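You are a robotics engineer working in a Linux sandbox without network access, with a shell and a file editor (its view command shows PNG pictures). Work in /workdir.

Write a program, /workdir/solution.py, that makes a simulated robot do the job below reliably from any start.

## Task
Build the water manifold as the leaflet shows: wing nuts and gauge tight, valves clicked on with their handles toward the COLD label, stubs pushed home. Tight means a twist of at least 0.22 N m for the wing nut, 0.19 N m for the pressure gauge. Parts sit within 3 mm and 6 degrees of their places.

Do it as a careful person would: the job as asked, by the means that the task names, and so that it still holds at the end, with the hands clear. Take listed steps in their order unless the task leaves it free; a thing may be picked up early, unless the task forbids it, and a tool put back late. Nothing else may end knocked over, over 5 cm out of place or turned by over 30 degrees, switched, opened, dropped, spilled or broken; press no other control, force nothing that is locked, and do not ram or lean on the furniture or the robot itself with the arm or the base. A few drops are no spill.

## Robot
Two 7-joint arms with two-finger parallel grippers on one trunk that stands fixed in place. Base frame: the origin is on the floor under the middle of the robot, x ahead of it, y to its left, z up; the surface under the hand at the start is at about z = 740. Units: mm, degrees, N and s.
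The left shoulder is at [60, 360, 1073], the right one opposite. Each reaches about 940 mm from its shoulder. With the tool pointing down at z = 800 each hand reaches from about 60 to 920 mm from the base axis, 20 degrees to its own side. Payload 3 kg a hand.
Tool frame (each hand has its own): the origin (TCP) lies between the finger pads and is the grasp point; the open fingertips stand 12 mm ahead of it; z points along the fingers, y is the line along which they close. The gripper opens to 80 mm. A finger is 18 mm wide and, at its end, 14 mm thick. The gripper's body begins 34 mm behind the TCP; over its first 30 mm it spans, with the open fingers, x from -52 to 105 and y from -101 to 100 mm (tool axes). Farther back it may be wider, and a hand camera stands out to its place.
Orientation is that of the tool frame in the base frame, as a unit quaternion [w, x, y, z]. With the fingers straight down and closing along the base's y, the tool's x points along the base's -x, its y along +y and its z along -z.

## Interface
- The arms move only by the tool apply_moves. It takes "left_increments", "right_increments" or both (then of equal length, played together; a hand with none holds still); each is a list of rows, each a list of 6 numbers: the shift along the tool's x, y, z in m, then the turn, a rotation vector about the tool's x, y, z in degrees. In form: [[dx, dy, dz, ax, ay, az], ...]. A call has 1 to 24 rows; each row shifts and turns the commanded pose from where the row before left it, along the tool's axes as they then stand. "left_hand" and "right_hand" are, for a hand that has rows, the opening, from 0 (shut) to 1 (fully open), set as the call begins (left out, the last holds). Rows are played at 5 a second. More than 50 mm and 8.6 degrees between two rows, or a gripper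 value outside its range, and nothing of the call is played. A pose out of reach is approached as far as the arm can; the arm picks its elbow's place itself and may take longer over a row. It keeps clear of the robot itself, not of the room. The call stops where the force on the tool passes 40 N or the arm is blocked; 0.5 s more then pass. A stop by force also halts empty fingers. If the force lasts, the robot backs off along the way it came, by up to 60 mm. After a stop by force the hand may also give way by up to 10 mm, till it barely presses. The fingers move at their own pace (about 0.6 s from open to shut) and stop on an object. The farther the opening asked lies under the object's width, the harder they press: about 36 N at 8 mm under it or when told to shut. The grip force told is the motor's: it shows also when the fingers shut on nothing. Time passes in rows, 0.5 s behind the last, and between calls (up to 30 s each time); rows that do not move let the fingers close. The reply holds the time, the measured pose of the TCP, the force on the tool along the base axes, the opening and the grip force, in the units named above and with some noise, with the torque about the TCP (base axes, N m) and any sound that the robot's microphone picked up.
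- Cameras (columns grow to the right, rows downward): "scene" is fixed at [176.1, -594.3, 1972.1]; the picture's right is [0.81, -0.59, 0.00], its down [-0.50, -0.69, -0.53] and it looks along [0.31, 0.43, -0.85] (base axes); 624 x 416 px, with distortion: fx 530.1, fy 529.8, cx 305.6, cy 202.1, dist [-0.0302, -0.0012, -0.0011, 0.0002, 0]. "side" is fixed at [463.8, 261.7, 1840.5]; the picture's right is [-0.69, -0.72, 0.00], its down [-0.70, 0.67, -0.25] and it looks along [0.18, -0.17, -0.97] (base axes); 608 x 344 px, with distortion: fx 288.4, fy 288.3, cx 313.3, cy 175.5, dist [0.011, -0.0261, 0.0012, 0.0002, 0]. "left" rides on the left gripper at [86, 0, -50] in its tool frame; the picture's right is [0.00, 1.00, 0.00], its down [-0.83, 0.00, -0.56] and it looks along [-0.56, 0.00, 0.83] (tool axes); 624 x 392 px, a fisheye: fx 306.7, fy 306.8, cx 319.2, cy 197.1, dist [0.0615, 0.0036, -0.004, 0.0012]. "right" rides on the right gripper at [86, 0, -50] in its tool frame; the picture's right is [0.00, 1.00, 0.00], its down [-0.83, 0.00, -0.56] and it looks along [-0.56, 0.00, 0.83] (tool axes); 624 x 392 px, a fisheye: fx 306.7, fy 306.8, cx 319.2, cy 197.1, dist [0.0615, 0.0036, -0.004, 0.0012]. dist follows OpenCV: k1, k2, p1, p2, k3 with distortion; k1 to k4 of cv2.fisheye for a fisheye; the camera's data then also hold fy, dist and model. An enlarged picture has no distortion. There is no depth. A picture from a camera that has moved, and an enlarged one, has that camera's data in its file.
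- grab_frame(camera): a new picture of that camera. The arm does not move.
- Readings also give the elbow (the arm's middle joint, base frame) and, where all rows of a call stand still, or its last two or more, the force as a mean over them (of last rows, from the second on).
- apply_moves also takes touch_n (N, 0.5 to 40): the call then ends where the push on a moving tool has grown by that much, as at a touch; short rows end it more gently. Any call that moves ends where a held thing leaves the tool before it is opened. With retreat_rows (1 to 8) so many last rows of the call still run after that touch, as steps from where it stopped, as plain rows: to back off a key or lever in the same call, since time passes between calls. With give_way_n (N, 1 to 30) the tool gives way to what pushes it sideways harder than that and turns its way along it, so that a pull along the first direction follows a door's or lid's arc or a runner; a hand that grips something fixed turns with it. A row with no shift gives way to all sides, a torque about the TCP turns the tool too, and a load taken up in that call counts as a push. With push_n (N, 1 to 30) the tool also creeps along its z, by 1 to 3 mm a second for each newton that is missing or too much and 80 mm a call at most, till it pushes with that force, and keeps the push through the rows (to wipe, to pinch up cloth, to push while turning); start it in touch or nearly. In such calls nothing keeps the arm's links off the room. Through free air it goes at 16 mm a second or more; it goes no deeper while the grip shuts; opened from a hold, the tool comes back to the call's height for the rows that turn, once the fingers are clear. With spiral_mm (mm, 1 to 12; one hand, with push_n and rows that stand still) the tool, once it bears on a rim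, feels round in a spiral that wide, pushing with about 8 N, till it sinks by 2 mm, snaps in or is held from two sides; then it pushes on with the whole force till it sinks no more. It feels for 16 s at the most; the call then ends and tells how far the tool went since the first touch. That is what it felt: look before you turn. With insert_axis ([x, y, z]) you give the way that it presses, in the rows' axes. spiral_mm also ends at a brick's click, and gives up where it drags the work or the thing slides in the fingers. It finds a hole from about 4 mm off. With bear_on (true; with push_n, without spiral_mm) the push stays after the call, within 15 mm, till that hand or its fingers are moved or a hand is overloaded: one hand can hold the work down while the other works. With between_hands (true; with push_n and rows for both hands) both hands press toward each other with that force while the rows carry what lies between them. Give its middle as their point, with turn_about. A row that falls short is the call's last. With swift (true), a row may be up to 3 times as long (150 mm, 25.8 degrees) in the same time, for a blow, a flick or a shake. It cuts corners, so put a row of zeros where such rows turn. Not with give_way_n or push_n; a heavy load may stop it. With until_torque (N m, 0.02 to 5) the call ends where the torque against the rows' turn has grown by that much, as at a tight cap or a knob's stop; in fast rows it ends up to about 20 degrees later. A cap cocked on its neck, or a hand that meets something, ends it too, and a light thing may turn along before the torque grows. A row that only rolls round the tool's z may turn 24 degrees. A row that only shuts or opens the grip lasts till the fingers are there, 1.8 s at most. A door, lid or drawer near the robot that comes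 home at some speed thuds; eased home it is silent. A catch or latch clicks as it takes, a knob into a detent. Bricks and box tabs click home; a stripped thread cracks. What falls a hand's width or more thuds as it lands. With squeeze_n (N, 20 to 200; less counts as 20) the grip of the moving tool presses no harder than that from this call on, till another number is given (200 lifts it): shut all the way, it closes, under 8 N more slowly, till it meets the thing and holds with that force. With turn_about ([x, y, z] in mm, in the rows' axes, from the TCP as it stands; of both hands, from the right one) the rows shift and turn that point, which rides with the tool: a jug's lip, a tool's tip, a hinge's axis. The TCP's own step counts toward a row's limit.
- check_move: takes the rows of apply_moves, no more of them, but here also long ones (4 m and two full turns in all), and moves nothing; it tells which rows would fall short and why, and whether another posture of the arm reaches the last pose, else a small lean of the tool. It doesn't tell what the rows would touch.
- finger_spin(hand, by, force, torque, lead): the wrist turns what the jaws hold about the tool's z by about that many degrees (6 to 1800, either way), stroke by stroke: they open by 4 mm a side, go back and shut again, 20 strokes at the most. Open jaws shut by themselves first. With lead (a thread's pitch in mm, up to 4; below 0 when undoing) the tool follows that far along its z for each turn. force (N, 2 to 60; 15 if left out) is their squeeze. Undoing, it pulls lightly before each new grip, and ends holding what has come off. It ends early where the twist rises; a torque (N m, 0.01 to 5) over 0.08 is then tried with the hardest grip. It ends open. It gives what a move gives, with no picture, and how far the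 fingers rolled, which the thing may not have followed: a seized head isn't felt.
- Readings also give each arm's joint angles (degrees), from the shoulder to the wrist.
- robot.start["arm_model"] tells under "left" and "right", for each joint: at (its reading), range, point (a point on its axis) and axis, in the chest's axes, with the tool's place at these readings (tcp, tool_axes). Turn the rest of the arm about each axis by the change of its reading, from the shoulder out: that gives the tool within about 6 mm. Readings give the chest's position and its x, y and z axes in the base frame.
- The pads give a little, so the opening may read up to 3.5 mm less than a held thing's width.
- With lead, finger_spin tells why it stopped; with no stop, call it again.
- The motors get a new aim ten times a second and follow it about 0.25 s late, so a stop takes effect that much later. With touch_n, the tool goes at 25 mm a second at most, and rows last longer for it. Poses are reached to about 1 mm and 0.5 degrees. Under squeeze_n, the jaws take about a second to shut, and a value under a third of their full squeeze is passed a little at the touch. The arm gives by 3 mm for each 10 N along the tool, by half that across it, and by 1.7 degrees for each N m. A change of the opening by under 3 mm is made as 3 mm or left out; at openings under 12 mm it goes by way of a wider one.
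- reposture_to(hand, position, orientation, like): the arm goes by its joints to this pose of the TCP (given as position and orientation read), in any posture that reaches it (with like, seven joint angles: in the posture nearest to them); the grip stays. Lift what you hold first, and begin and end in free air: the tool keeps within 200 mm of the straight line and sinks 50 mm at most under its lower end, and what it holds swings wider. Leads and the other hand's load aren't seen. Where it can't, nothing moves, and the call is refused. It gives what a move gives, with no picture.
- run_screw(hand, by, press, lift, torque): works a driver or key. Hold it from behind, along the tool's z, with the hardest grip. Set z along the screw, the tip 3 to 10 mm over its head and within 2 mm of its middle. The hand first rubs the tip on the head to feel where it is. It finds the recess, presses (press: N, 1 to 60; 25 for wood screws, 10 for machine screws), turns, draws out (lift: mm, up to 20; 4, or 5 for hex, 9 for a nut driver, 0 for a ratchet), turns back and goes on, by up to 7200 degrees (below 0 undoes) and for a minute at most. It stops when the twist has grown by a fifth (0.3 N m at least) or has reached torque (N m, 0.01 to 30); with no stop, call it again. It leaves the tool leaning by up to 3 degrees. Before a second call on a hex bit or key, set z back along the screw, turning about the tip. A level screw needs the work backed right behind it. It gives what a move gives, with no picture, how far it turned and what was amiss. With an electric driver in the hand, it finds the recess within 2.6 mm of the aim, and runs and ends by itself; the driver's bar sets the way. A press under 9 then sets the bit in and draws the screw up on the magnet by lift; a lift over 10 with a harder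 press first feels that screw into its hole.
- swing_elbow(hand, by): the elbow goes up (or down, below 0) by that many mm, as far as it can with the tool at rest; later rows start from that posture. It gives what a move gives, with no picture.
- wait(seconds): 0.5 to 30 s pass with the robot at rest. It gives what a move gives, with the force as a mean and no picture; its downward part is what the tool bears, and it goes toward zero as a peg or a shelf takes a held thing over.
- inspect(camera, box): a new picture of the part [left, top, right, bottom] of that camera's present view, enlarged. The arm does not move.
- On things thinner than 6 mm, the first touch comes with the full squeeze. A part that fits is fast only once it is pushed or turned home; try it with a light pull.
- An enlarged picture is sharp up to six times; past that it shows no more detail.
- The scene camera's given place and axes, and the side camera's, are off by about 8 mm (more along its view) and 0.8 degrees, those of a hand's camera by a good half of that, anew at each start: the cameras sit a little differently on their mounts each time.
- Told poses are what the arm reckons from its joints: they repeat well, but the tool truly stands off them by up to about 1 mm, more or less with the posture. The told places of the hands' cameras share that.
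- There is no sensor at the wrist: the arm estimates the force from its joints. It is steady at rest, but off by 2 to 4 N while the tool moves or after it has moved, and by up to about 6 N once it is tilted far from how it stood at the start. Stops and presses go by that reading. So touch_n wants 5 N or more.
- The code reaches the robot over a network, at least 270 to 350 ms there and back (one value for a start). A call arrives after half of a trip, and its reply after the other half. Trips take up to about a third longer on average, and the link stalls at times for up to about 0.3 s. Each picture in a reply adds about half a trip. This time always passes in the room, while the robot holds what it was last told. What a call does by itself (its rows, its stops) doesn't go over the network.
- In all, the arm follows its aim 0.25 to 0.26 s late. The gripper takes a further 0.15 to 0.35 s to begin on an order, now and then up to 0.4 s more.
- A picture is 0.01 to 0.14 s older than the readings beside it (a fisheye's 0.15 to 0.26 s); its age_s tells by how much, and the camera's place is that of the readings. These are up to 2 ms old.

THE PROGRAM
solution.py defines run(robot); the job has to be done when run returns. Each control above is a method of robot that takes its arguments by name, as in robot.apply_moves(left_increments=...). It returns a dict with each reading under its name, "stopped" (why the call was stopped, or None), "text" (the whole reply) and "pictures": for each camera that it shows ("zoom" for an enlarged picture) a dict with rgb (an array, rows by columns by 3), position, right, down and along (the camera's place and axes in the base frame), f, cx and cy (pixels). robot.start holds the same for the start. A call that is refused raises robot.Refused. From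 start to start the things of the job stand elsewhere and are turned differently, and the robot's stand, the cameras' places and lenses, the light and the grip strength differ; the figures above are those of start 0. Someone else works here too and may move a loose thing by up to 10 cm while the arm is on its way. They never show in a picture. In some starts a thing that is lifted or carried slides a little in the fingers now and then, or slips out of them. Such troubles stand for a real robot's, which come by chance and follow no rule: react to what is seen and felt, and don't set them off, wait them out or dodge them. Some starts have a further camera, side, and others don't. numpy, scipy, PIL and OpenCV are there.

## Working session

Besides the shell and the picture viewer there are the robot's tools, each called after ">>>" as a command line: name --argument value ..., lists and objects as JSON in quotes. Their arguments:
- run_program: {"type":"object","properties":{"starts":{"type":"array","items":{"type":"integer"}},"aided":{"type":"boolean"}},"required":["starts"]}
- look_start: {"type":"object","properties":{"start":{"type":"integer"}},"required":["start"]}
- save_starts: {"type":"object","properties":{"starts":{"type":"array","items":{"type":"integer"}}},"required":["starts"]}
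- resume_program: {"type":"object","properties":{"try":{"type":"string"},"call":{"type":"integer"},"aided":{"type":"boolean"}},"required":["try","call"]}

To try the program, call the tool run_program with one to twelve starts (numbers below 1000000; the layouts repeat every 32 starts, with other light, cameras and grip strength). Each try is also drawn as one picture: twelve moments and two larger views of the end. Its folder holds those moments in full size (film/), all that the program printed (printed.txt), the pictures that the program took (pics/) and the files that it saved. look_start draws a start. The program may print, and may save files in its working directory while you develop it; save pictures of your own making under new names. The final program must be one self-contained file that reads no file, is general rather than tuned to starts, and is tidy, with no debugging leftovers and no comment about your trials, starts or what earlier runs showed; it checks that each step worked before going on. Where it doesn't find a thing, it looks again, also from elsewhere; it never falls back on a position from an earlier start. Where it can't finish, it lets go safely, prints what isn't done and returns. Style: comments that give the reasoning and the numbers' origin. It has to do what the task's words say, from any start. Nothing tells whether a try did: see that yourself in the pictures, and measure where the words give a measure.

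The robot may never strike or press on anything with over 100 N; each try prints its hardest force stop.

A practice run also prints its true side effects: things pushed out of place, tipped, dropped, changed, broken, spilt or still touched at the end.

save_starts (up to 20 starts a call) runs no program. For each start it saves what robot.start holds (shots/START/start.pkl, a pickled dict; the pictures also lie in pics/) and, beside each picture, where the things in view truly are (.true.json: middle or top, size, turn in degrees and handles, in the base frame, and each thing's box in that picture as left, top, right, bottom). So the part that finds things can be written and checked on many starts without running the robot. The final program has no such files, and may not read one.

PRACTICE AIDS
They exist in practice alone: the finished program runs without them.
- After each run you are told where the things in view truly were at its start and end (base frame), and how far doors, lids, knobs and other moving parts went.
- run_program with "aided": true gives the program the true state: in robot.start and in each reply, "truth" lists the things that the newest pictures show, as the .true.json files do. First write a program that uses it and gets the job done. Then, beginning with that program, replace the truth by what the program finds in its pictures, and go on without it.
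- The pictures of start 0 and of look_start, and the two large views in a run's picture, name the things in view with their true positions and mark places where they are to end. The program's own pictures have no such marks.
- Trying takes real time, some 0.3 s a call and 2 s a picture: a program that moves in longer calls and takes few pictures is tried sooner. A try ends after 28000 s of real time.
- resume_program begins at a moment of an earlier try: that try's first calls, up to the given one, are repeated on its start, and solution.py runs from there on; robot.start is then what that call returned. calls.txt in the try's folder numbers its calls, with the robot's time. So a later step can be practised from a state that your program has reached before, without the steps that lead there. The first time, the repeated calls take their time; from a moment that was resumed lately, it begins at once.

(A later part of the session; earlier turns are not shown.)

```bash
cd /workdir && cat src/j_job.py
```

```text
# ---------------------------------------------------------------------------------------------
# The leaflet
# ---------------------------------------------------------------------------------------------

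class Thread:
    """pitch, and travel from the first turn to the seat, in mm; torque: what counts as tight.
    The fingers hold width mm at a height, asking for the opening grip, and go back at clear."""

    def __init__(self, pitch, travel, torque, height, width, grip, clear):
        self.pitch, self.travel, self.torque = pitch, travel, torque
        self.height, self.width, self.grip, self.clear = height, width, grip, clear


# The nut is held by its hub, with the wings between the pads, so that it cannot slip far. The gauge
# seats hard, so it is held lightly: the pads slip before its thread can suffer.
NUT_THREAD = Thread(pitch=1.25, travel=8.5, torque=0.22, height=16.5, width=17.8, grip=0, clear=56)
GAUGE_THREAD = Thread(pitch=1.4, travel=5.8, torque=0.19, height=43, width=50, grip=46.5, clear=60)


class Seat:
    """The place on the board for one thing, which sinks in by depth mm after it meets the rim.
    lean: how far the hand may lean there; turns: how the thing may be turned in it; on: the seat
    of the part that it sits on; push: whether it has to be pushed home; handle: whether it can
    swivel in its seat, and has a handle that is to point to the COLD label."""

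    def __init__(self, name, kind, at, depth, lean, turns=(0,), on=None, thread=None, push=False, handle=False):
        self.name, self.kind, self.place, self.depth, self.lean = name, kind, shift(*at), depth, lean
        self.turns, self.on, self.thread, self.push, self.handle = turns, on, thread, push, handle
        self.slip = 4 if push else 0
        self.swivels = handle or turns is ROUND
        self.thing, self.fast, self.askew = None, not (thread or push), 0

    @property
    def done(self):
        # The task allows 6 degrees; the rest is left for the error of sight.
        return bool(self.thing) and self.fast and abs(self.askew) < 3.5

    def nearest(self, board, T):
        """The pose in this seat that is most like T."""
        spin = heading((inv(board.T @ self.place) @ T)[:3, 0])
        if self.turns is not ROUND:
            spin = min(self.turns, key=lambda allowed: abs(wrap(allowed - spin)))
        return board.T @ self.place @ turn('z', spin)

    def lodged(self, board, T):
        """The same, but at any stage of being screwed down, pushed home or set straight."""
        own = inv(board.T @ self.place) @ T
        height = np.clip(own[2, 3], -self.thread.travel if self.thread else 0, 8 * self.push)
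        return shift(z=height) @ self.nearest(board, T) @ turn('z', self.handle * heading(own[:3, 0]))

    def admits(self, board, T):
        """Whether a thing at T is lodged here, by the task's 3 mm and 6 degrees."""
        miss = offset(self.lodged(board, T), T)
        return norm(miss[:3]) < 3 and np.degrees(norm(miss[3:])) < 6

    def blindness(self, board, tools):
        """The cost of tool poses from which the camera sees little of the handle, or nothing."""
        aside = angle(tools[..., :2, 0], -board.T[:2, 1]) * self.handle
        return np.where(aside < 80, ramp(aside, 30, 80), np.inf)


def leaflet():
    """The steps in their order, each a list of seats."""
    lanes, names = {BLUE: -LANE, RED: LANE}, {BLUE: 'cold', RED: 'hot'}
    ends = {-STUD: 'closed', STUD: 'inlet'}
    port_top = CRADLE_FLOOR + PORT_TOP
    manifolds = {colour: Seat(f'{names[colour]} manifold', MANIFOLD[colour], (0, y, CRADLE_FLOOR), 12, 35)
                 for colour, y in lanes.items()}
    straps = [Seat(f'strap at the {end} end', STRAP, (x, 0, STUD_TOP - 30), 19, 35, (0, 180))
              for x, end in ends.items()]
    nuts = [Seat(f'wing nut at the {end} end', NUT, (x, 0, STUD_TOP - 5.5), 5.5, 46, ROUND, thread=NUT_THREAD)
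            for x, end in ends.items()]
    gauge = Seat('gauge', GAUGE, (GAUGE_PORT, -LANE, port_top - 7.7), 7.7, 46, ROUND, manifolds[BLUE], GAUGE_THREAD)
    valves, stubs = [], []
    for colour, y in lanes.items():
        for number, x in enumerate(PORTS[colour], 1):
            valves.append(Seat(f'{names[colour]} valve {number}', VALVE[colour], (x, y, port_top - 14), 14, 20,
                               on=manifolds[colour], push=True, handle=True))
            stubs.append(Seat(f'{names[colour]} stub {number}', STUB[colour], (x, y, port_top + 22), 20, 50,
                              ROUND, on=valves[-1], push=True))
    return [list(manifolds.values()), straps, nuts, [gauge], valves, stubs]


# ---------------------------------------------------------------------------------------------
# The work
# ---------------------------------------------------------------------------------------------

# Places on its own half of the bench that a hand's camera looks at, and the hand's yaw and tilt.
SURVEY = [(500, 480, 0, 30), (640, 330, 70, 8), (780, 170, 0, 14), (520, 130, -80, 14), (740, 450, -170, 16)]

# Like LOOSE and FLAT: for a thing in the fingers that has stayed put or has slid, for one in its
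# seat, and for one that has just been seen.
FIRM = np.array([0.8, 0.8, 0.3, 0.02, 0.02, 0.04])
HELD = np.array([3, 3, 3, 0.1, 0.1, 0.1])
SEATED = np.array([0.7, 0.7, 3, 0.03, 0.03, 0.15])
STILL = np.array([1, 1, 0.4, 0.004, 0.004, 0.01])


class Setback(Exception):
    """Something went otherwise than planned."""


class Job:
    SETBACKS = 8        # in one step, before it is given up

    def __init__(self, robot):
        self.arms = [Arm(robot, 'left'), Arm(robot, 'right')]
        self.scene, self.steps, self.surveys = Scene(), leaflet(), 0

    def run(self):
        try:
            for seats in self.steps:
                self.do(seats)
        except Setback:
            print('Not done:', ', '.join(seat.name for seats in self.steps for seat in seats if not seat.done))
        for arm in self.arms:
            with contextlib.suppress(Setback):
                self.free_hand(arm)
                self.fly(arm, arm.park)

    def do(self, seats):
        """One step of the leaflet. After a setback the hands are freed and all is looked at again."""
        for setbacks in range(self.SETBACKS + 1):
            try:
                if setbacks or not self.surveys:
                    for arm in self.arms:
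                        self.free_hand(arm)
                    self.survey()
                # A part may be dragged, and set down twice on its way, and then has to be made fast.
                for _ in range(6 * len(seats) + 1):
                    if not self.advance(seats):
                        return
                raise Setback('the step does not come to an end')
            except Setback as setback:
                print('Setback:', setback)
        raise Setback('too many setbacks')

    def advance(self, seats):
        """Does the next thing that the seats need; False if they need nothing more."""
        if not self.scene.of(BOARD):
            raise Setback('the board is not found')
        for seat, thing in itertools.product(seats, self.scene.loose()):
            if not seat.thing and thing.kind is seat.kind and seat.admits(self.scene.board, thing.T):
                self.note_seated(seat, thing)
        seats = [seat for seat in seats if not seat.done]
        seat = next((seat for seat in seats if seat.thing), None)
        if seat and seat.thread:
            self.tighten(seat)
        elif seat:
            self.swivel(seat) if seat.fast else self.press(seat)
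        elif seats:
            self.bring(seats)
        return bool(seats)

    def bring(self, seats):
        """Takes a part into one of the empty seats or toward it, setting it down as seldom as can be."""
        first = {seat.kind: seat for seat in reversed(seats)}
        planners = [Planner(self.scene, self.arms, thing, first[thing.kind])
                    for thing in self.scene.loose() if thing.kind in first]
        # The nearest come first, as they may be in the way of the others.
        planners.sort(key=lambda planner: norm(planner.thing.middle - planner.goal[:3, 3]))
        for way, planner in itertools.product(Planner.WAYS, planners):
            move = planner.plan([way])
            if move:
                move = self.pick(planner, move)
                if move:
                    self.insert(move) if move.seat else self.set_down(move)
                    self.scene.failed.pop()
                return
        for drag in filter(None, map(Planner.drag, planners)):
            return self.drag(*drag)
        raise Setback(f'{"no way to bring" if planners else "no part found for"} the {seats[0].name}')

    # Looking

    def survey(self):
        """Looks the bench over with both hands, each time from other places, and once more if a
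        part is missing."""
        for _ in range(2):
            dx, dy, share = [(0, 0, 1), (-20, -60, 0.75), (20, 50, 0.55)][self.surveys % 3]
            views = []
            for arm in self.arms:
                own = []
                for x, y, yaw, tilt in SURVEY:
                    side = arm.reach.side
                    camera = (shift(x + dx, (y + dy) * side, TABLE) @ turn('z', share * yaw * side)
                              @ turn('y', tilt) @ DOWN @ pose(CAMERA[:3, :3]) @ shift(z=-435))
                    self.travel(arm, camera @ inv(CAMERA), opening=80)
                    own.append(arm.picture())
                if not self.surveys:
                    sight_fingers(own)
                views += own
            self.scene.update(views) if self.surveys else self.scene.begin(views)
            self.surveys += 1
            if not any(kind.pinches or kind is BOARD for kind in self.scene.missing()):
                return

    def see_board(self, view, give):
        if not self.scene.follow_board([view], give):
            raise Setback('the board is not where it was')

    def see_loose(self, arm, thing):
        view = arm.picture(thing.middle, thing.shape.radius + 30)
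        score, found = settle(thing, [thing.T], [view], self.scene.without(thing))
        if score < POOR:
            raise Setback(f'the {thing.kind.name} is not where it was')
        thing.put(found.T)

    def see_load(self, arm, view):
        """Measures how the thing sits in the fingers. It can slide there, and turn about the line
        along which they close; but one picture tells depth badly, so that has to show clearly."""
        thing, others = arm.load, self.scene.without(arm.load)
        start = lambda swing, give: thing.copy(view.tool @ turn('y', swing) @ inv(arm.hold), give)
        fits = [refined(start(0, FIRM), [view], others, (3, 2)), refined(start(0, HELD), [view], others, (6, 3))]
        if best_of(fits)[0] < GOOD:
            fits += [refined(start(swing, LOOSE), [view], others, (10, 5)) for swing in (0, 20, -20)]
        score, found = best_of(fits, fits[0][1], -0.05)
        if score < POOR:
            raise Setback(f'the {thing.kind.name} is not seen in the fingers')
        thing.put(found.T)
        arm.hold = inv(thing.T) @ view.tool

    def see_seated(self, arm, seat, thing):
        """Checks that the thing is lodged in its seat; if not, it counts as loose."""
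        board, others = self.scene.board, self.scene.without(thing)
        if seat.thing:
            board.riders.remove(thing)
            seat.thing = None
        within = inv(board.T) @ thing.T
        view = arm.picture(thing.middle, thing.shape.radius + 45)
        self.see_board(view, FLAT)
        fits = []
        for spin in sorted(wrap(np.arange(0, 360 / len(thing.kind.twins), 15)), key=abs) if seat.swivels else [0]:
            fits.append(refined(thing.copy(board.T @ within @ turn('z', spin), SEATED), [view], others, (5, 2)))
            if fits[-1][0] > GOOD:
                break
        score, found = best_of(fits, fits[0][1], -0.05)
        thing.put(found.T)
        if score < POOR or not seat.admits(board, thing.T):
            raise Setback(f'the {seat.name} does not sit right')
        self.note_seated(seat, thing)

    def note_seated(self, seat, thing):
        board = self.scene.board
        seat.thing, thing.T = thing, seat.lodged(board, thing.T)
        board.riders.append(thing)
        miss = offset(seat.nearest(board, thing.T), thing.T)
        seat.askew = np.degrees(miss[5])
        # A push fit that has not taken stands 5 mm proud.
        seat.fast &= bool(miss[2] < 3.3)

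    # Moving

    def fly(self, arm, goal, **options):
        """Takes the tool straight up, and across to a safe height above goal."""
        outline = np.vstack([BODY, finger_points(40)]
                            + ([apply(inv(arm.hold), arm.load.shape.skin[:200])] if arm.load else []))
        poses = arm.line(arm.aim, goal)
        points, relief = apply(poses, outline), Relief(self.scene.without(arm.load))
        # The hand also stays over any small part that someone may have put in its way.
        room = np.min([relief.above(points, 30) - 25, points[..., 2].min(1) - TABLE - 75,
                       arm.reach.headroom(poses, *arm.reach.posture(poses)[:2], relief) - 20], 0)
        heights = poses[:, 2, 3] - np.minimum(room, 0)
        poses[:, 2, 3] = np.minimum(np.maximum.accumulate(heights), np.maximum.accumulate(heights[::-1])[::-1])
        rise = [poses[0]] * 2 if poses[0, 2, 3] > arm.aim[2, 3] + 3 else []
        if not arm.move(*rise, *poses[1:], poses[-1], **options):
            raise Setback(f'the {arm.name} hand was stopped on its way')

    def rise(self, arm, **options):
        self.fly(arm, arm.aim, **options)

    def travel(self, arm, goal, **options):
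        """Flies to goal once the other arm is parked. An arm whose elbow has drifted is parked too."""
        for other in self.arms:
            away = other is not arm and norm((other.aim - other.park)[:2, 3]) > 20
            if away or other is arm and not arm.load and abs(arm.joints[2]) > 50:
                self.fly(other, other.park)
                other.unwind()
        self.fly(arm, goal, **options)

    def pick(self, planner, move):
        """Takes hold of the thing by a plan that is made anew from a close picture, if there still is one."""
        thing = move.thing
        for _ in range(3):
            planned = move
            self.travel(move.arm, move.pick, opening=80)
            self.see_loose(move.arm, thing)
            move = planner.plan()
            if not move:
                return None
            change = offset(planned.pick, move.pick)
            if move.arm is planned.arm and norm(change[:2]) < 15 and np.degrees(norm(change[3:])) < 25:
                break
        else:
            self.travel(move.arm, move.pick, opening=80)
        arm = move.arm
        self.scene.failed.append(move.pick)         # till the move has been carried out
        if not arm.descend(move.pick, 5, opening=move.opening) and arm.T[2, 3] > move.pick[2, 3] + 3:
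            raise Setback(f'the fingers met something at the {thing.kind.name}')
        self.grip(arm, move.width, thing)
        thing.put(move.pick @ inv(move.hold))
        arm.load, arm.hold = thing, inv(thing.T) @ arm.aim
        return move

    def drag(self, arm, thing, tool, opening, step):
        """Draws a thing along the bench, between the fingers or else under their shut tips, which
        hold better than the wood. How it has turned on the way is for a new survey to tell."""
        self.travel(arm, tool, opening=80)
        before = thing.middle
        self.see_loose(arm, thing)
        self.scene.failed.append(tool)
        arm.descend(shift(*thing.middle - before - 4 * UP * (not opening)) @ tool, 12, touch=5, opening=opening)
        if opening:
            arm.rest(opening=0)
            arm.move(step @ arm.aim, stride=5, touch_n=10)
            self.let_go(arm, opening)
        else:
            arm.move(step @ arm.aim, stride=6, push_n=5, insert_axis=(-arm.aim[2, :3]).tolist())
        thing.put(step @ thing.T)
        self.survey()

    def grip(self, arm, width, thing, opening=0):
        arm.rest(opening=opening)
        if arm.opening > width + 2:
            arm.rest(2)
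        # The pads give, so the opening reads up to 3.5 mm under the width.
        if not width - 4.5 < arm.opening < width + 2:
            raise Setback(f'the fingers did not get the {thing.kind.name}')

    def let_go(self, arm, opening=None):
        opening = min(opening or arm.opening + PLAY, 80)
        arm.rest(opening=opening)
        if arm.opening < opening - 3:
            arm.rest(3)
        arm.load = None

    def set_down(self, move):
        arm, thing = move.arm, move.thing
        self.travel(arm, move.end @ arm.hold)
        self.see_load(arm, arm.picture(apply(arm.T @ inv(arm.hold), thing.shape.middle), thing.shape.radius + 25))
        arm.descend(shift(z=-2) @ move.end @ arm.hold, 8)
        thing.put(arm.T @ inv(arm.hold))
        if thing.T[2, 3] > move.end[2, 3] + 6:
            raise Setback(f'the {thing.kind.name} met something on its way down')
        self.let_go(arm, move.opening)
        thing.put(shift(z=move.end[2, 3] - thing.T[2, 3]) @ thing.T)
        thing.places.append(thing.middle)
        self.rise(arm)

    def free_hand(self, arm):
        """Leaves the hand empty and clear; what it still holds is set down on the bench."""
        thing = arm.load
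        if thing:
            arm.rest(3)
        if thing and arm.opening > 3:
            self.rise(arm)
            thing.put(arm.aim @ inv(arm.hold))
            end = Planner(self.scene, [arm], thing).aside(arm)
            if end is not None:
                self.travel(arm, end @ arm.hold)
            # It is not known how the thing hangs, so the hand feels for the bench.
            low = thing.kind.grounded(arm.aim @ inv(arm.hold), TABLE - 15)
            arm.descend(low @ arm.hold, 45)
            thing.put(arm.T @ inv(arm.hold))
        if arm.opening < 75:
            self.let_go(arm)
        self.rise(arm)

    # Fitting

    def line_up(self, arm, seat, wide):
        """The tool's pose that seats its load, from one picture of both, so that the errors of
        the camera and of the arm cancel."""
        thing, board = arm.load, self.scene.board
        thing.put(arm.T @ inv(arm.hold))
        mouth = apply(board.T @ seat.place, [0, 0, seat.depth])
        view = arm.picture() if wide else arm.picture((mouth + thing.middle) / 2, thing.shape.radius + 30)
        self.see_load(arm, view)
        self.see_board(view, FLAT if wide else STILL)
        goal = seat.nearest(board, thing.T)
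        if seat.on and not wide:
            # The part below has some play of its own.
            base, mouth = seat.on.thing, apply(goal, [0, 0, seat.depth])
            found = refined(base.copy(base.T, STILL), [view], self.scene.without(base), (2,))[1]
            goal = shift(*(apply(found.T @ inv(base.T), mouth) - mouth)[:2]) @ goal
        return goal @ arm.hold

    def insert(self, move):
        arm, seat, thing = move.arm, move.seat, move.thing
        self.travel(arm, shift(z=seat.depth) @ move.end @ arm.hold)
        for _ in range(3):
            goal = self.line_up(arm, seat, wide=True)
            if norm((goal - arm.aim)[:2, 3]) < 12 and angle(goal[:3, 2], arm.aim[:3, 2]) < 10:
                break
            self.travel(arm, shift(z=seat.depth) @ goal)
        # A push fit may hold the part up soon after it has entered; all others go right down.
        entered = seat.depth - 4 if seat.push else 2.8
        arm.clicked = False
        for _ in range(3):
            if not arm.descend(shift(z=seat.depth + 7) @ goal, 0):
                raise Setback(f'the {thing.kind.name} met something over its seat')
            goal = self.line_up(arm, seat, wide=False)
            arm.descend(shift(z=-3) @ goal, seat.depth + 7)
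            if arm.T[2, 3] - goal[2, 3] > entered and arm.opening > 3:
                arm.rest(push_n=12, spiral_mm=4, insert_axis=(-arm.aim[2, :3]).tolist())
            if arm.opening < 3:
                raise Setback(f'the {thing.kind.name} slipped out of the fingers')
            if arm.T[2, 3] - goal[2, 3] < entered:
                break
            arm.move(shift(z=seat.depth + 7 + goal[2, 3] - arm.aim[2, 3]) @ arm.aim, stride=10)
        else:
            raise Setback(f'the {seat.name} does not go in')
        if seat.push:
            self.push(arm, 26)
            # A valve snaps on, or else is pressed afterward; a stub goes home without a sound.
            seat.fast = arm.clicked or not seat.handle
        self.let_go(arm)
        thing.put(goal @ inv(arm.hold))
        self.rise(arm)
        self.see_seated(arm, seat, thing)

    def push(self, arm, most):
        """Pushes down in two stages, or till the part clicks. Arm and pads give about 0.7 mm a newton."""
        for force in (most / 2, most):
            if not arm.clicked:
                arm.move(shift(z=-0.8 * force) @ arm.aim, stride=2, touch_n=force)

    def over_seat(self, seat, height, sweep, opening):
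        """The arm, and the roll, with which an upright hand best sweeps these angles over a seat."""
        relief, options = Relief(self.scene.without(seat.thing)), []
        point = seat.thing.T[:3, 3] + height * UP
        for arm, joint in itertools.product(self.arms, range(-140, 141, 10)):
            roll = arm.reach.middle_roll(point) + joint
            tools = shift(*point) @ turn('z', roll + np.array(sweep)) @ DOWN
            costs = (arm.reach.strain(tools, relief) + seat.blindness(self.scene.board, tools)
                     + crowding(tools, opening, relief))
            options.append((costs.max() + arm.way(arm.aim, tools[0]) + abs(joint) / 100, arm, roll))
        cost, arm, roll = min(options, key=lambda option: option[0])
        if np.isinf(cost):
            raise Setback(f'no room for a hand over the {seat.name}')
        return arm, roll, lambda roll: shift(*seat.thing.T[:3, 3] + height * UP) @ turn('z', roll) @ DOWN

    def press(self, seat):
        """Presses a part home from above with the shut fingertips, which cannot slip as a grip does."""
        thing = seat.thing
        arm, roll, tool = self.over_seat(seat, thing.shape.corners[:, 2].max() + 12, [0], 0)
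        self.travel(arm, tool(roll), opening=80)
        self.see_seated(arm, seat, thing)
        arm.clicked = False
        arm.descend(shift(z=-3) @ tool(roll), 10, opening=0)
        self.push(arm, 32)
        # That is the hardest push that such a fit needs, so it is fast if it is seen to be down.
        seat.fast = True
        self.rise(arm)
        self.let_go(arm, 80)
        self.see_seated(arm, seat, thing)
        if not seat.fast:
            raise Setback(f'the {seat.name} does not go home')

    def swivel(self, seat):
        """Turns a valve on its port, by its top, so that the handle points to the COLD label."""
        thing, width = seat.thing, 24
        correction = lambda: np.clip(seat.askew, -45, 45)
        arm, roll, tool = self.over_seat(seat, 54, np.linspace(0, -correction(), 4), width + PLAY)
        self.travel(arm, tool(roll), opening=80)
        self.see_seated(arm, seat, thing)
        if seat.done:
            return
        if not arm.descend(tool(roll), 5, opening=width + PLAY):
            raise Setback(f'the fingers met something at the {seat.name}')
        self.grip(arm, width, thing)
        arm.play(rolls(correction(), 5))
        self.let_go(arm)
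        thing.put(thing.T @ turn('z', -correction()))
        self.rise(arm)
        self.see_seated(arm, seat, thing)

    def tighten(self, seat):
        """Screws the part down by half turns, clockwise from above."""
        thing, thread = seat.thing, seat.thread
        arm, middle, tool = self.over_seat(seat, thread.height, range(-105, 121, 15), thread.clear)
        # The farthest back that the hand can begin, in line with the wings.
        first = lambda: middle + 115 - (middle + 115 - heading(thing.T[:3, 0])) % (360 / len(thing.kind.twins))
        self.travel(arm, tool(first()), opening=thread.clear)
        self.see_seated(arm, seat, thing)
        roll, floor = first(), (self.scene.board.T @ seat.place)[2, 3] - thread.travel
        self.travel(arm, tool(roll))
        if not arm.descend(tool(roll), 5):
            raise Setback(f'the fingers met something at the {seat.name}')
        for stroke in range(int(2 * thread.travel / thread.pitch) + 8):
            self.grip(arm, thread.width, thing, thread.grip)
            unloaded, held = arm.twist, None
            # The first strokes bear down a little so that the thread takes; the last ones go slowly.
            degrees = roll - (middle - 90)
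            sink = thread.pitch * degrees / 360 + (stroke < 2)
            stride = 22.5 if thing.T[2, 3] - floor > 2 else 12
            if not arm.play(rolls(degrees, stride, sink), until_torque=0.37):
                # The stop lets the twist go again, and may be a false one. So it is built up anew.
                for _ in range(12):
                    if arm.twist - unloaded < 0.5:
                        arm.play(rolls(3))
                held = arm.twist
            self.let_go(arm, thread.clear)
            turned = 120 + wrap(roll - roll_of(arm.T) - 120)
            roll -= turned
            thing.put(shift(z=max(-thread.pitch * turned / 360, floor - thing.T[2, 3])) @ thing.T @ turn('z', -turned))
            # The torque reading wanders as the arm moves, but its fall at letting go is good to 0.03 N m.
            if held is not None and held - arm.twist > thread.torque + 0.1:
                seat.fast = True
                break
            back = 180 * (roll < middle - 70)
            if not arm.play(arm.rows([tool(roll)]) + rolls(-back)):
                raise Setback(f'the fingers met something at the {seat.name}')
            roll += back
        self.rise(arm)
        self.see_seated(arm, seat, thing)
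        if not seat.fast or thing.T[2, 3] - floor > 3:
            seat.fast = False
            raise Setback(f'the {seat.name} does not draw tight')


def run(robot):
    Job(robot).run()
```

```bash
cd /workdir && cat src/a_geo.py src/b_shape.py src/c_parts.py
```

```text
import contextlib
import functools
import itertools

import cv2
import numpy as np
from scipy.ndimage import grey_dilation
from scipy.spatial import ConvexHull, cKDTree
from scipy.spatial.transform import Rotation as Rot


# ---------------------------------------------------------------------------------------------
# Poses: 4 x 4 matrices in mm, singly or in stacks
# ---------------------------------------------------------------------------------------------

def pose(R=np.eye(3), p=(0, 0, 0)):
    R, p = np.asarray(R, float), np.asarray(p, float)
    T = np.zeros(np.broadcast_shapes(R.shape[:-2], p.shape[:-1]) + (4, 4))
    T[..., :3, :3], T[..., :3, 3], T[..., 3, 3] = R, p, 1
    return T


def shift(x=0, y=0, z=0):
    return pose(p=np.stack(np.broadcast_arrays(x, y, z), -1))


def turn(axis, degrees):
    vector = np.multiply.outer(np.radians(degrees), np.eye(3)['xyz'.index(axis)])
    return pose(Rot.from_rotvec(vector).as_matrix())


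def inv(T):
    R = np.swapaxes(T[..., :3, :3], -1, -2)
    return pose(R, -(R @ T[..., :3, 3:])[..., 0])


def apply(T, points):
    points = np.asarray(points, float)
    if points.ndim == 1:
        return T[..., :3, :3] @ points + T[..., :3, 3]
    return points @ np.swapaxes(T[..., :3, :3], -1, -2) + T[..., None, :3, 3]


def nudge(T, step):
    """T shifted by step[:3] and turned about its own origin by the rotation vector step[3:]."""
    step = np.asarray(step, float)
    return pose(Rot.from_rotvec(step[..., 3:]).as_matrix() @ T[..., :3, :3],
                T[..., :3, 3] + step[..., :3])


def offset(A, B):
    """The step with which nudge takes A to B."""
    R = B[..., :3, :3] @ np.swapaxes(A[..., :3, :3], -1, -2)
    return np.concatenate([B[..., :3, 3] - A[..., :3, 3], Rot.from_matrix(R).as_rotvec()], -1)


def dot(a, b):
    return np.einsum('...i,...i', a, b)


def norm(v):
    return np.sqrt(dot(v, v))


def unit(v):
    return v / np.maximum(norm(v), 1e-12)[..., None]


def angle(a, b):
    return np.degrees(np.arccos(np.clip(dot(unit(a), unit(b)), -1, 1)))


def heading(v):
    return np.degrees(np.arctan2(v[..., 1], v[..., 0]))


def wrap(degrees):
    return (degrees + 180) % 360 - 180


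def ramp(value, low, high):
    return np.clip((value - low) / (high - low), 0, 1)


UP = np.array([0., 0, 1])
DOWN = turn('y', 180)       # the tool pointing down, its camera toward the robot


# ---------------------------------------------------------------------------------------------
# Shapes: every thing is a set of convex pieces, each in one colour
# ---------------------------------------------------------------------------------------------

WOOD, BRASS, RED, BLUE, BLACK, GREY, SEAM, UNSURE = range(8)


def box(x, y, z):
    """Corners of a box; a single number stands for a half width."""
    return np.array(list(itertools.product(*[(-s, s) if np.isscalar(s) else s for s in (x, y, z)])),
                    float)


def lathe(*profile, sides=32):
    """Corners of a round or many-sided piece about z, from (radius, height) pairs."""
    a = np.arange(sides) * 2 * np.pi / sides
    return np.vstack([np.c_[r * np.cos(a), r * np.sin(a), np.full(sides, z)] for r, z in profile])


def prism(axis, span, *outline):
    """Corners of an outline drawn out along one axis."""
    return np.vstack([np.insert(np.array(outline, float), 'xyz'.index(axis), s, 1) for s in span])


class Shape:
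    """Points along the edges and on the skin of a set of (corners, colour) pieces."""

    def __init__(self, pieces, spacing):
        self.pieces = pieces
        self.hulls = [ConvexHull(corners) for corners, _ in pieces]
        planes = [np.unique(hull.equations.round(6), axis=0) for hull in self.hulls]
        self.first = np.cumsum([0] + [len(p) for p in planes[:-1]])
        self.planes = np.vstack(planes)
        self.corners = np.vstack([corners for corners, _ in pieces])
        self.middle = (self.corners.min(0) + self.corners.max(0)) / 2
        self.radius = norm(self.corners - self.middle).max()
        self.spacing = spacing
        edges, skin = [], []
        for hull, (_, colour) in zip(self.hulls, pieces):
            edges += self._edges(hull, colour)
            skin += self._skin(hull, colour)
        edges, skin = np.vstack(edges), np.vstack(skin)
        edges = edges[self.distance(edges[:, :3]) > -0.15]
        skin = skin[self.distance(skin[:, :3] + 0.05 * skin[:, 3:6]) > 0]
        self.edge, self.tangent, self.side_a, self.side_b, rest = np.split(edges, [3, 6, 9, 12], 1)
        self.length, self.edge_colour = rest[:, 0], rest[:, 1].astype(int)
        self.sharp = angle(self.side_a, self.side_b) > 25
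        skin = skin[np.random.default_rng(0).permutation(len(skin))]
        self.skin, self.normal, self.colour = skin[:, :3], skin[:, 3:6], skin[:, 6].astype(int)

    def _edges(self, hull, colour):
        rows, normals = [], hull.equations[:, :3]
        for i, neighbours in enumerate(hull.neighbors):
            for k, j in enumerate(neighbours):
                if j > i and normals[i] @ normals[j] < 0.9999:
                    a, b = hull.points[np.delete(hull.simplices[i], k)]
                    n = int(np.ceil(norm(b - a) / self.spacing))
                    rest = np.r_[unit(b - a), normals[i], normals[j], norm(b - a) / n, colour]
                    along = (np.arange(n)[:, None] + 0.5) / n
                    rows.append(np.c_[a + along * (b - a), np.tile(rest, (n, 1))])
        return rows

    def _skin(self, hull, colour):
        rng = np.random.default_rng(0)
        a, b, c = hull.points[hull.simplices].transpose(1, 0, 2)
        area = np.cumsum(norm(np.cross(b - a, c - a))) / 2
        marks = np.arange(0.5, max(1, area[-1] / self.spacing ** 2)) * self.spacing ** 2
        face = np.minimum(np.searchsorted(area, marks), len(area) - 1)
        w = rng.dirichlet([1, 1, 1], len(face))
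        points = w[:, :1] * a[face] + w[:, 1:2] * b[face] + w[:, 2:] * c[face]
        return [np.c_[points, hull.equations[face, :3], np.full(len(face), colour)]]

    def distance(self, points):
        """Roughly how far points lie outside the shape; below 0 inside."""
        heights = points @ self.planes[:, :3].T + self.planes[:, 3]
        return np.maximum.reduceat(heights, self.first, 1).min(1)

    def hides(self, points, eye, swell=-0.2):
        """Which lines from the points to the eye pass through a piece."""
        heights = points @ self.planes[:, :3].T + self.planes[:, 3] - swell
        rates = (eye - points) @ self.planes[:, :3].T
        crossing = -heights / np.where(np.abs(rates) < 1e-9, 1e-9, rates)
        enter = np.maximum.reduceat(np.where(rates < 0, crossing, 0), self.first, 1)
        leave = np.minimum.reduceat(np.where(rates >= 0, crossing, 1), self.first, 1)
        return (np.maximum(enter, 0) < np.minimum(leave, 1)).any(1)

    def outline(self, eye):
        """The edge points that face an eye, and which of them lie on a piece's rim."""
        a = ((eye - self.edge) * self.side_a).sum(1) > 0
        b = ((eye - self.edge) * self.side_b).sum(1) > 0
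        facing = np.flatnonzero((a != b) | (a & b & self.sharp))
        return facing, (a != b)[facing]
# ---------------------------------------------------------------------------------------------
# The parts, as measured in close pictures (mm). Each stands upright on z = 0 of its own frame.
# ---------------------------------------------------------------------------------------------

# On the board, x points to the inlets and y to the HOT label.
LANE, STUD, CRADLE_FLOOR, STUD_TOP = 42, 122, 24, 71
BAR, PORT_TOP = 28, 42                  # a manifold's square body and the top of its ports
PORTS = {BLUE: (-75, -25, 25), RED: (-50, 50)}
GAUGE_PORT = 79


def mouth(radius, z, outward):
    """The rim of a hole, as a wafer that only lends its edge to the fit."""
    return lathe((radius, z), (radius, z + 0.25 * outward)), UNSURE


def board_shape():
    pieces = [(box(170, 85, (0, 18)), WOOD),
              (box(24.7, (-81, -67.3), (18, 18.3)), BLUE), (box(24.7, (67.3, 81), (18, 18.3)), RED)]
    wall = prism('x', (102, 138), (14.6, 24), (14.6, 32), (17.5, 36), (21, 36), (21, 24))
    stop = prism('y', (-14, 14), (140.3, 24), (140.3, 25.7), (143, 29), (147, 29), (147, 24))
    for end in ([1, 1, 1], [-1, 1, 1]):
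        pieces.append((box((102, 147), 70, (18, CRADLE_FLOOR)) * end, BLACK))
        pieces.append(((lathe((4, 24), (4, 70), (3, STUD_TOP)) + [STUD, 0, 0]) * end, UNSURE))
        pieces += [((corners + [0, y, 0]) * end, BLACK)
                   for y in (LANE, -LANE) for corners in (wall, wall * [1, -1, 1], stop)]
    return Shape(pieces, 5)


def manifold_shape(colour):
    """The inlet is at the +x end."""
    section = [(y * a, 14 + z * b) for a, b in ((14, 12.7), (12.7, 14)) for y in (1, -1) for z in (1, -1)]
    lengthwise = shift(z=14) @ turn('y', 90)
    port = lambda x, r: (lathe((r, 27), (r, PORT_TOP - 1.4), (r - 1.4, PORT_TOP)) + [x, 0, 0], BRASS)
    return Shape([(box((98.7, 140), 14.1, (0, BAR)), colour), (box((-140, -94.7), 14.1, (0, BAR)), colour),
                  (prism('x', (-94.7, 98.7), *section), GREY), (box((-94.7, 98.7), 14.1, (9, 19)), colour),
                  (apply(lengthwise, lathe((9.5, 140), (9.5, 149.5), sides=6)), BRASS),
                  (apply(lengthwise, lathe((7.5, 149.5), (7.5, 163), (6.5, 164))), BRASS)]
                 + [port(x, 6.2) for x in PORTS[colour]] + [port(GAUGE_PORT, 6)] * (colour == BLUE), 3.5)


def strap_shape():
    """Its length lies along y; the legs are bevelled to slip over the manifolds."""
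    leg = prism('x', (-12, 12), (56.7, 11), (61, 11), (61, 0), (60, 0), (56.7, 4))
    return Shape([(box(12, 61, (11, 16)), GREY), (leg, GREY), (leg * [1, -1, 1], GREY),
                  mouth(4.8, 16, 1)], 2.5)


def stub_shape(colour):
    return Shape([(lathe((6.5, 0), (7.8, 1.5), (7.8, 88.5), (6.5, 90)), colour),
                  mouth(5.5, 90, 1), mouth(5.5, 0, -1)], 2.5)


def valve_shape(colour):
    """The narrow bore is below, the wide one above, and the handle on the -y side."""
    stem = apply(shift(z=26) @ turn('x', 90), lathe((3.3, 10), (3.3, 18), sides=16))
    belly = lathe((11, 13), (12.4, 20), (12.7, 26), (12.4, 31), (11.5, 40))
    return Shape([(lathe((11.5, 0), (11.5, 20)), BRASS), (belly, BRASS), (lathe((12, 30), (12, 56)), BRASS),
                  (stem, BRASS), (box(3.8, (-23.8, -18), (12.7, 39.3)), colour),
                  mouth(6.5, 0, -1), mouth(8.2, 56, 1)], 2)


def nut_shape():
    wing = prism('y', (-2, 2), (7.5, 2), (12, 2), (21.8, 12.5), (21.8, 22), (13, 22), (7.5, 11))
    return Shape([(lathe((8.9, 0), (8.9, 11)), GREY), (wing, GREY), (wing * [-1, 1, 1], GREY),
                  mouth(4.3, 11, 1), mouth(4.8, 0, -1)], 1.5)


def gauge_shape():
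    return Shape([(lathe((10.5, 0), (10.5, 13)), BRASS), (lathe((10, 13), (10, 30)), BRASS),
                  (lathe((22, 30), (25, 33), (25, 51), (24, 52)), BLACK),
                  (lathe((23.4, 52), (23.4, 52.3)), GREY), mouth(7, 0, -1)], 2.5)


def peg_board_shape(x, y, *pegs):
    return Shape([(box(x, y, (0, 9.7)), WOOD)]
                 + [(lathe((5, 9.7), (5, 20), sides=16) + [*at, 0], WOOD) for at in pegs], 3)


def rack_shape():
    return Shape([(box(112, 25, (0, 33)), WOOD)], 4)


def leaflet_shape():
    """A tent card whose face leans back by 20 degrees."""
    return Shape([(prism('y', (-214, 214), (-100, 0), (12, 310), (-94, 0)), GREY),
                  (prism('y', (-214, 214), (-94, 0), (12, 310), (96, 0)), UNSURE)], 10)
```

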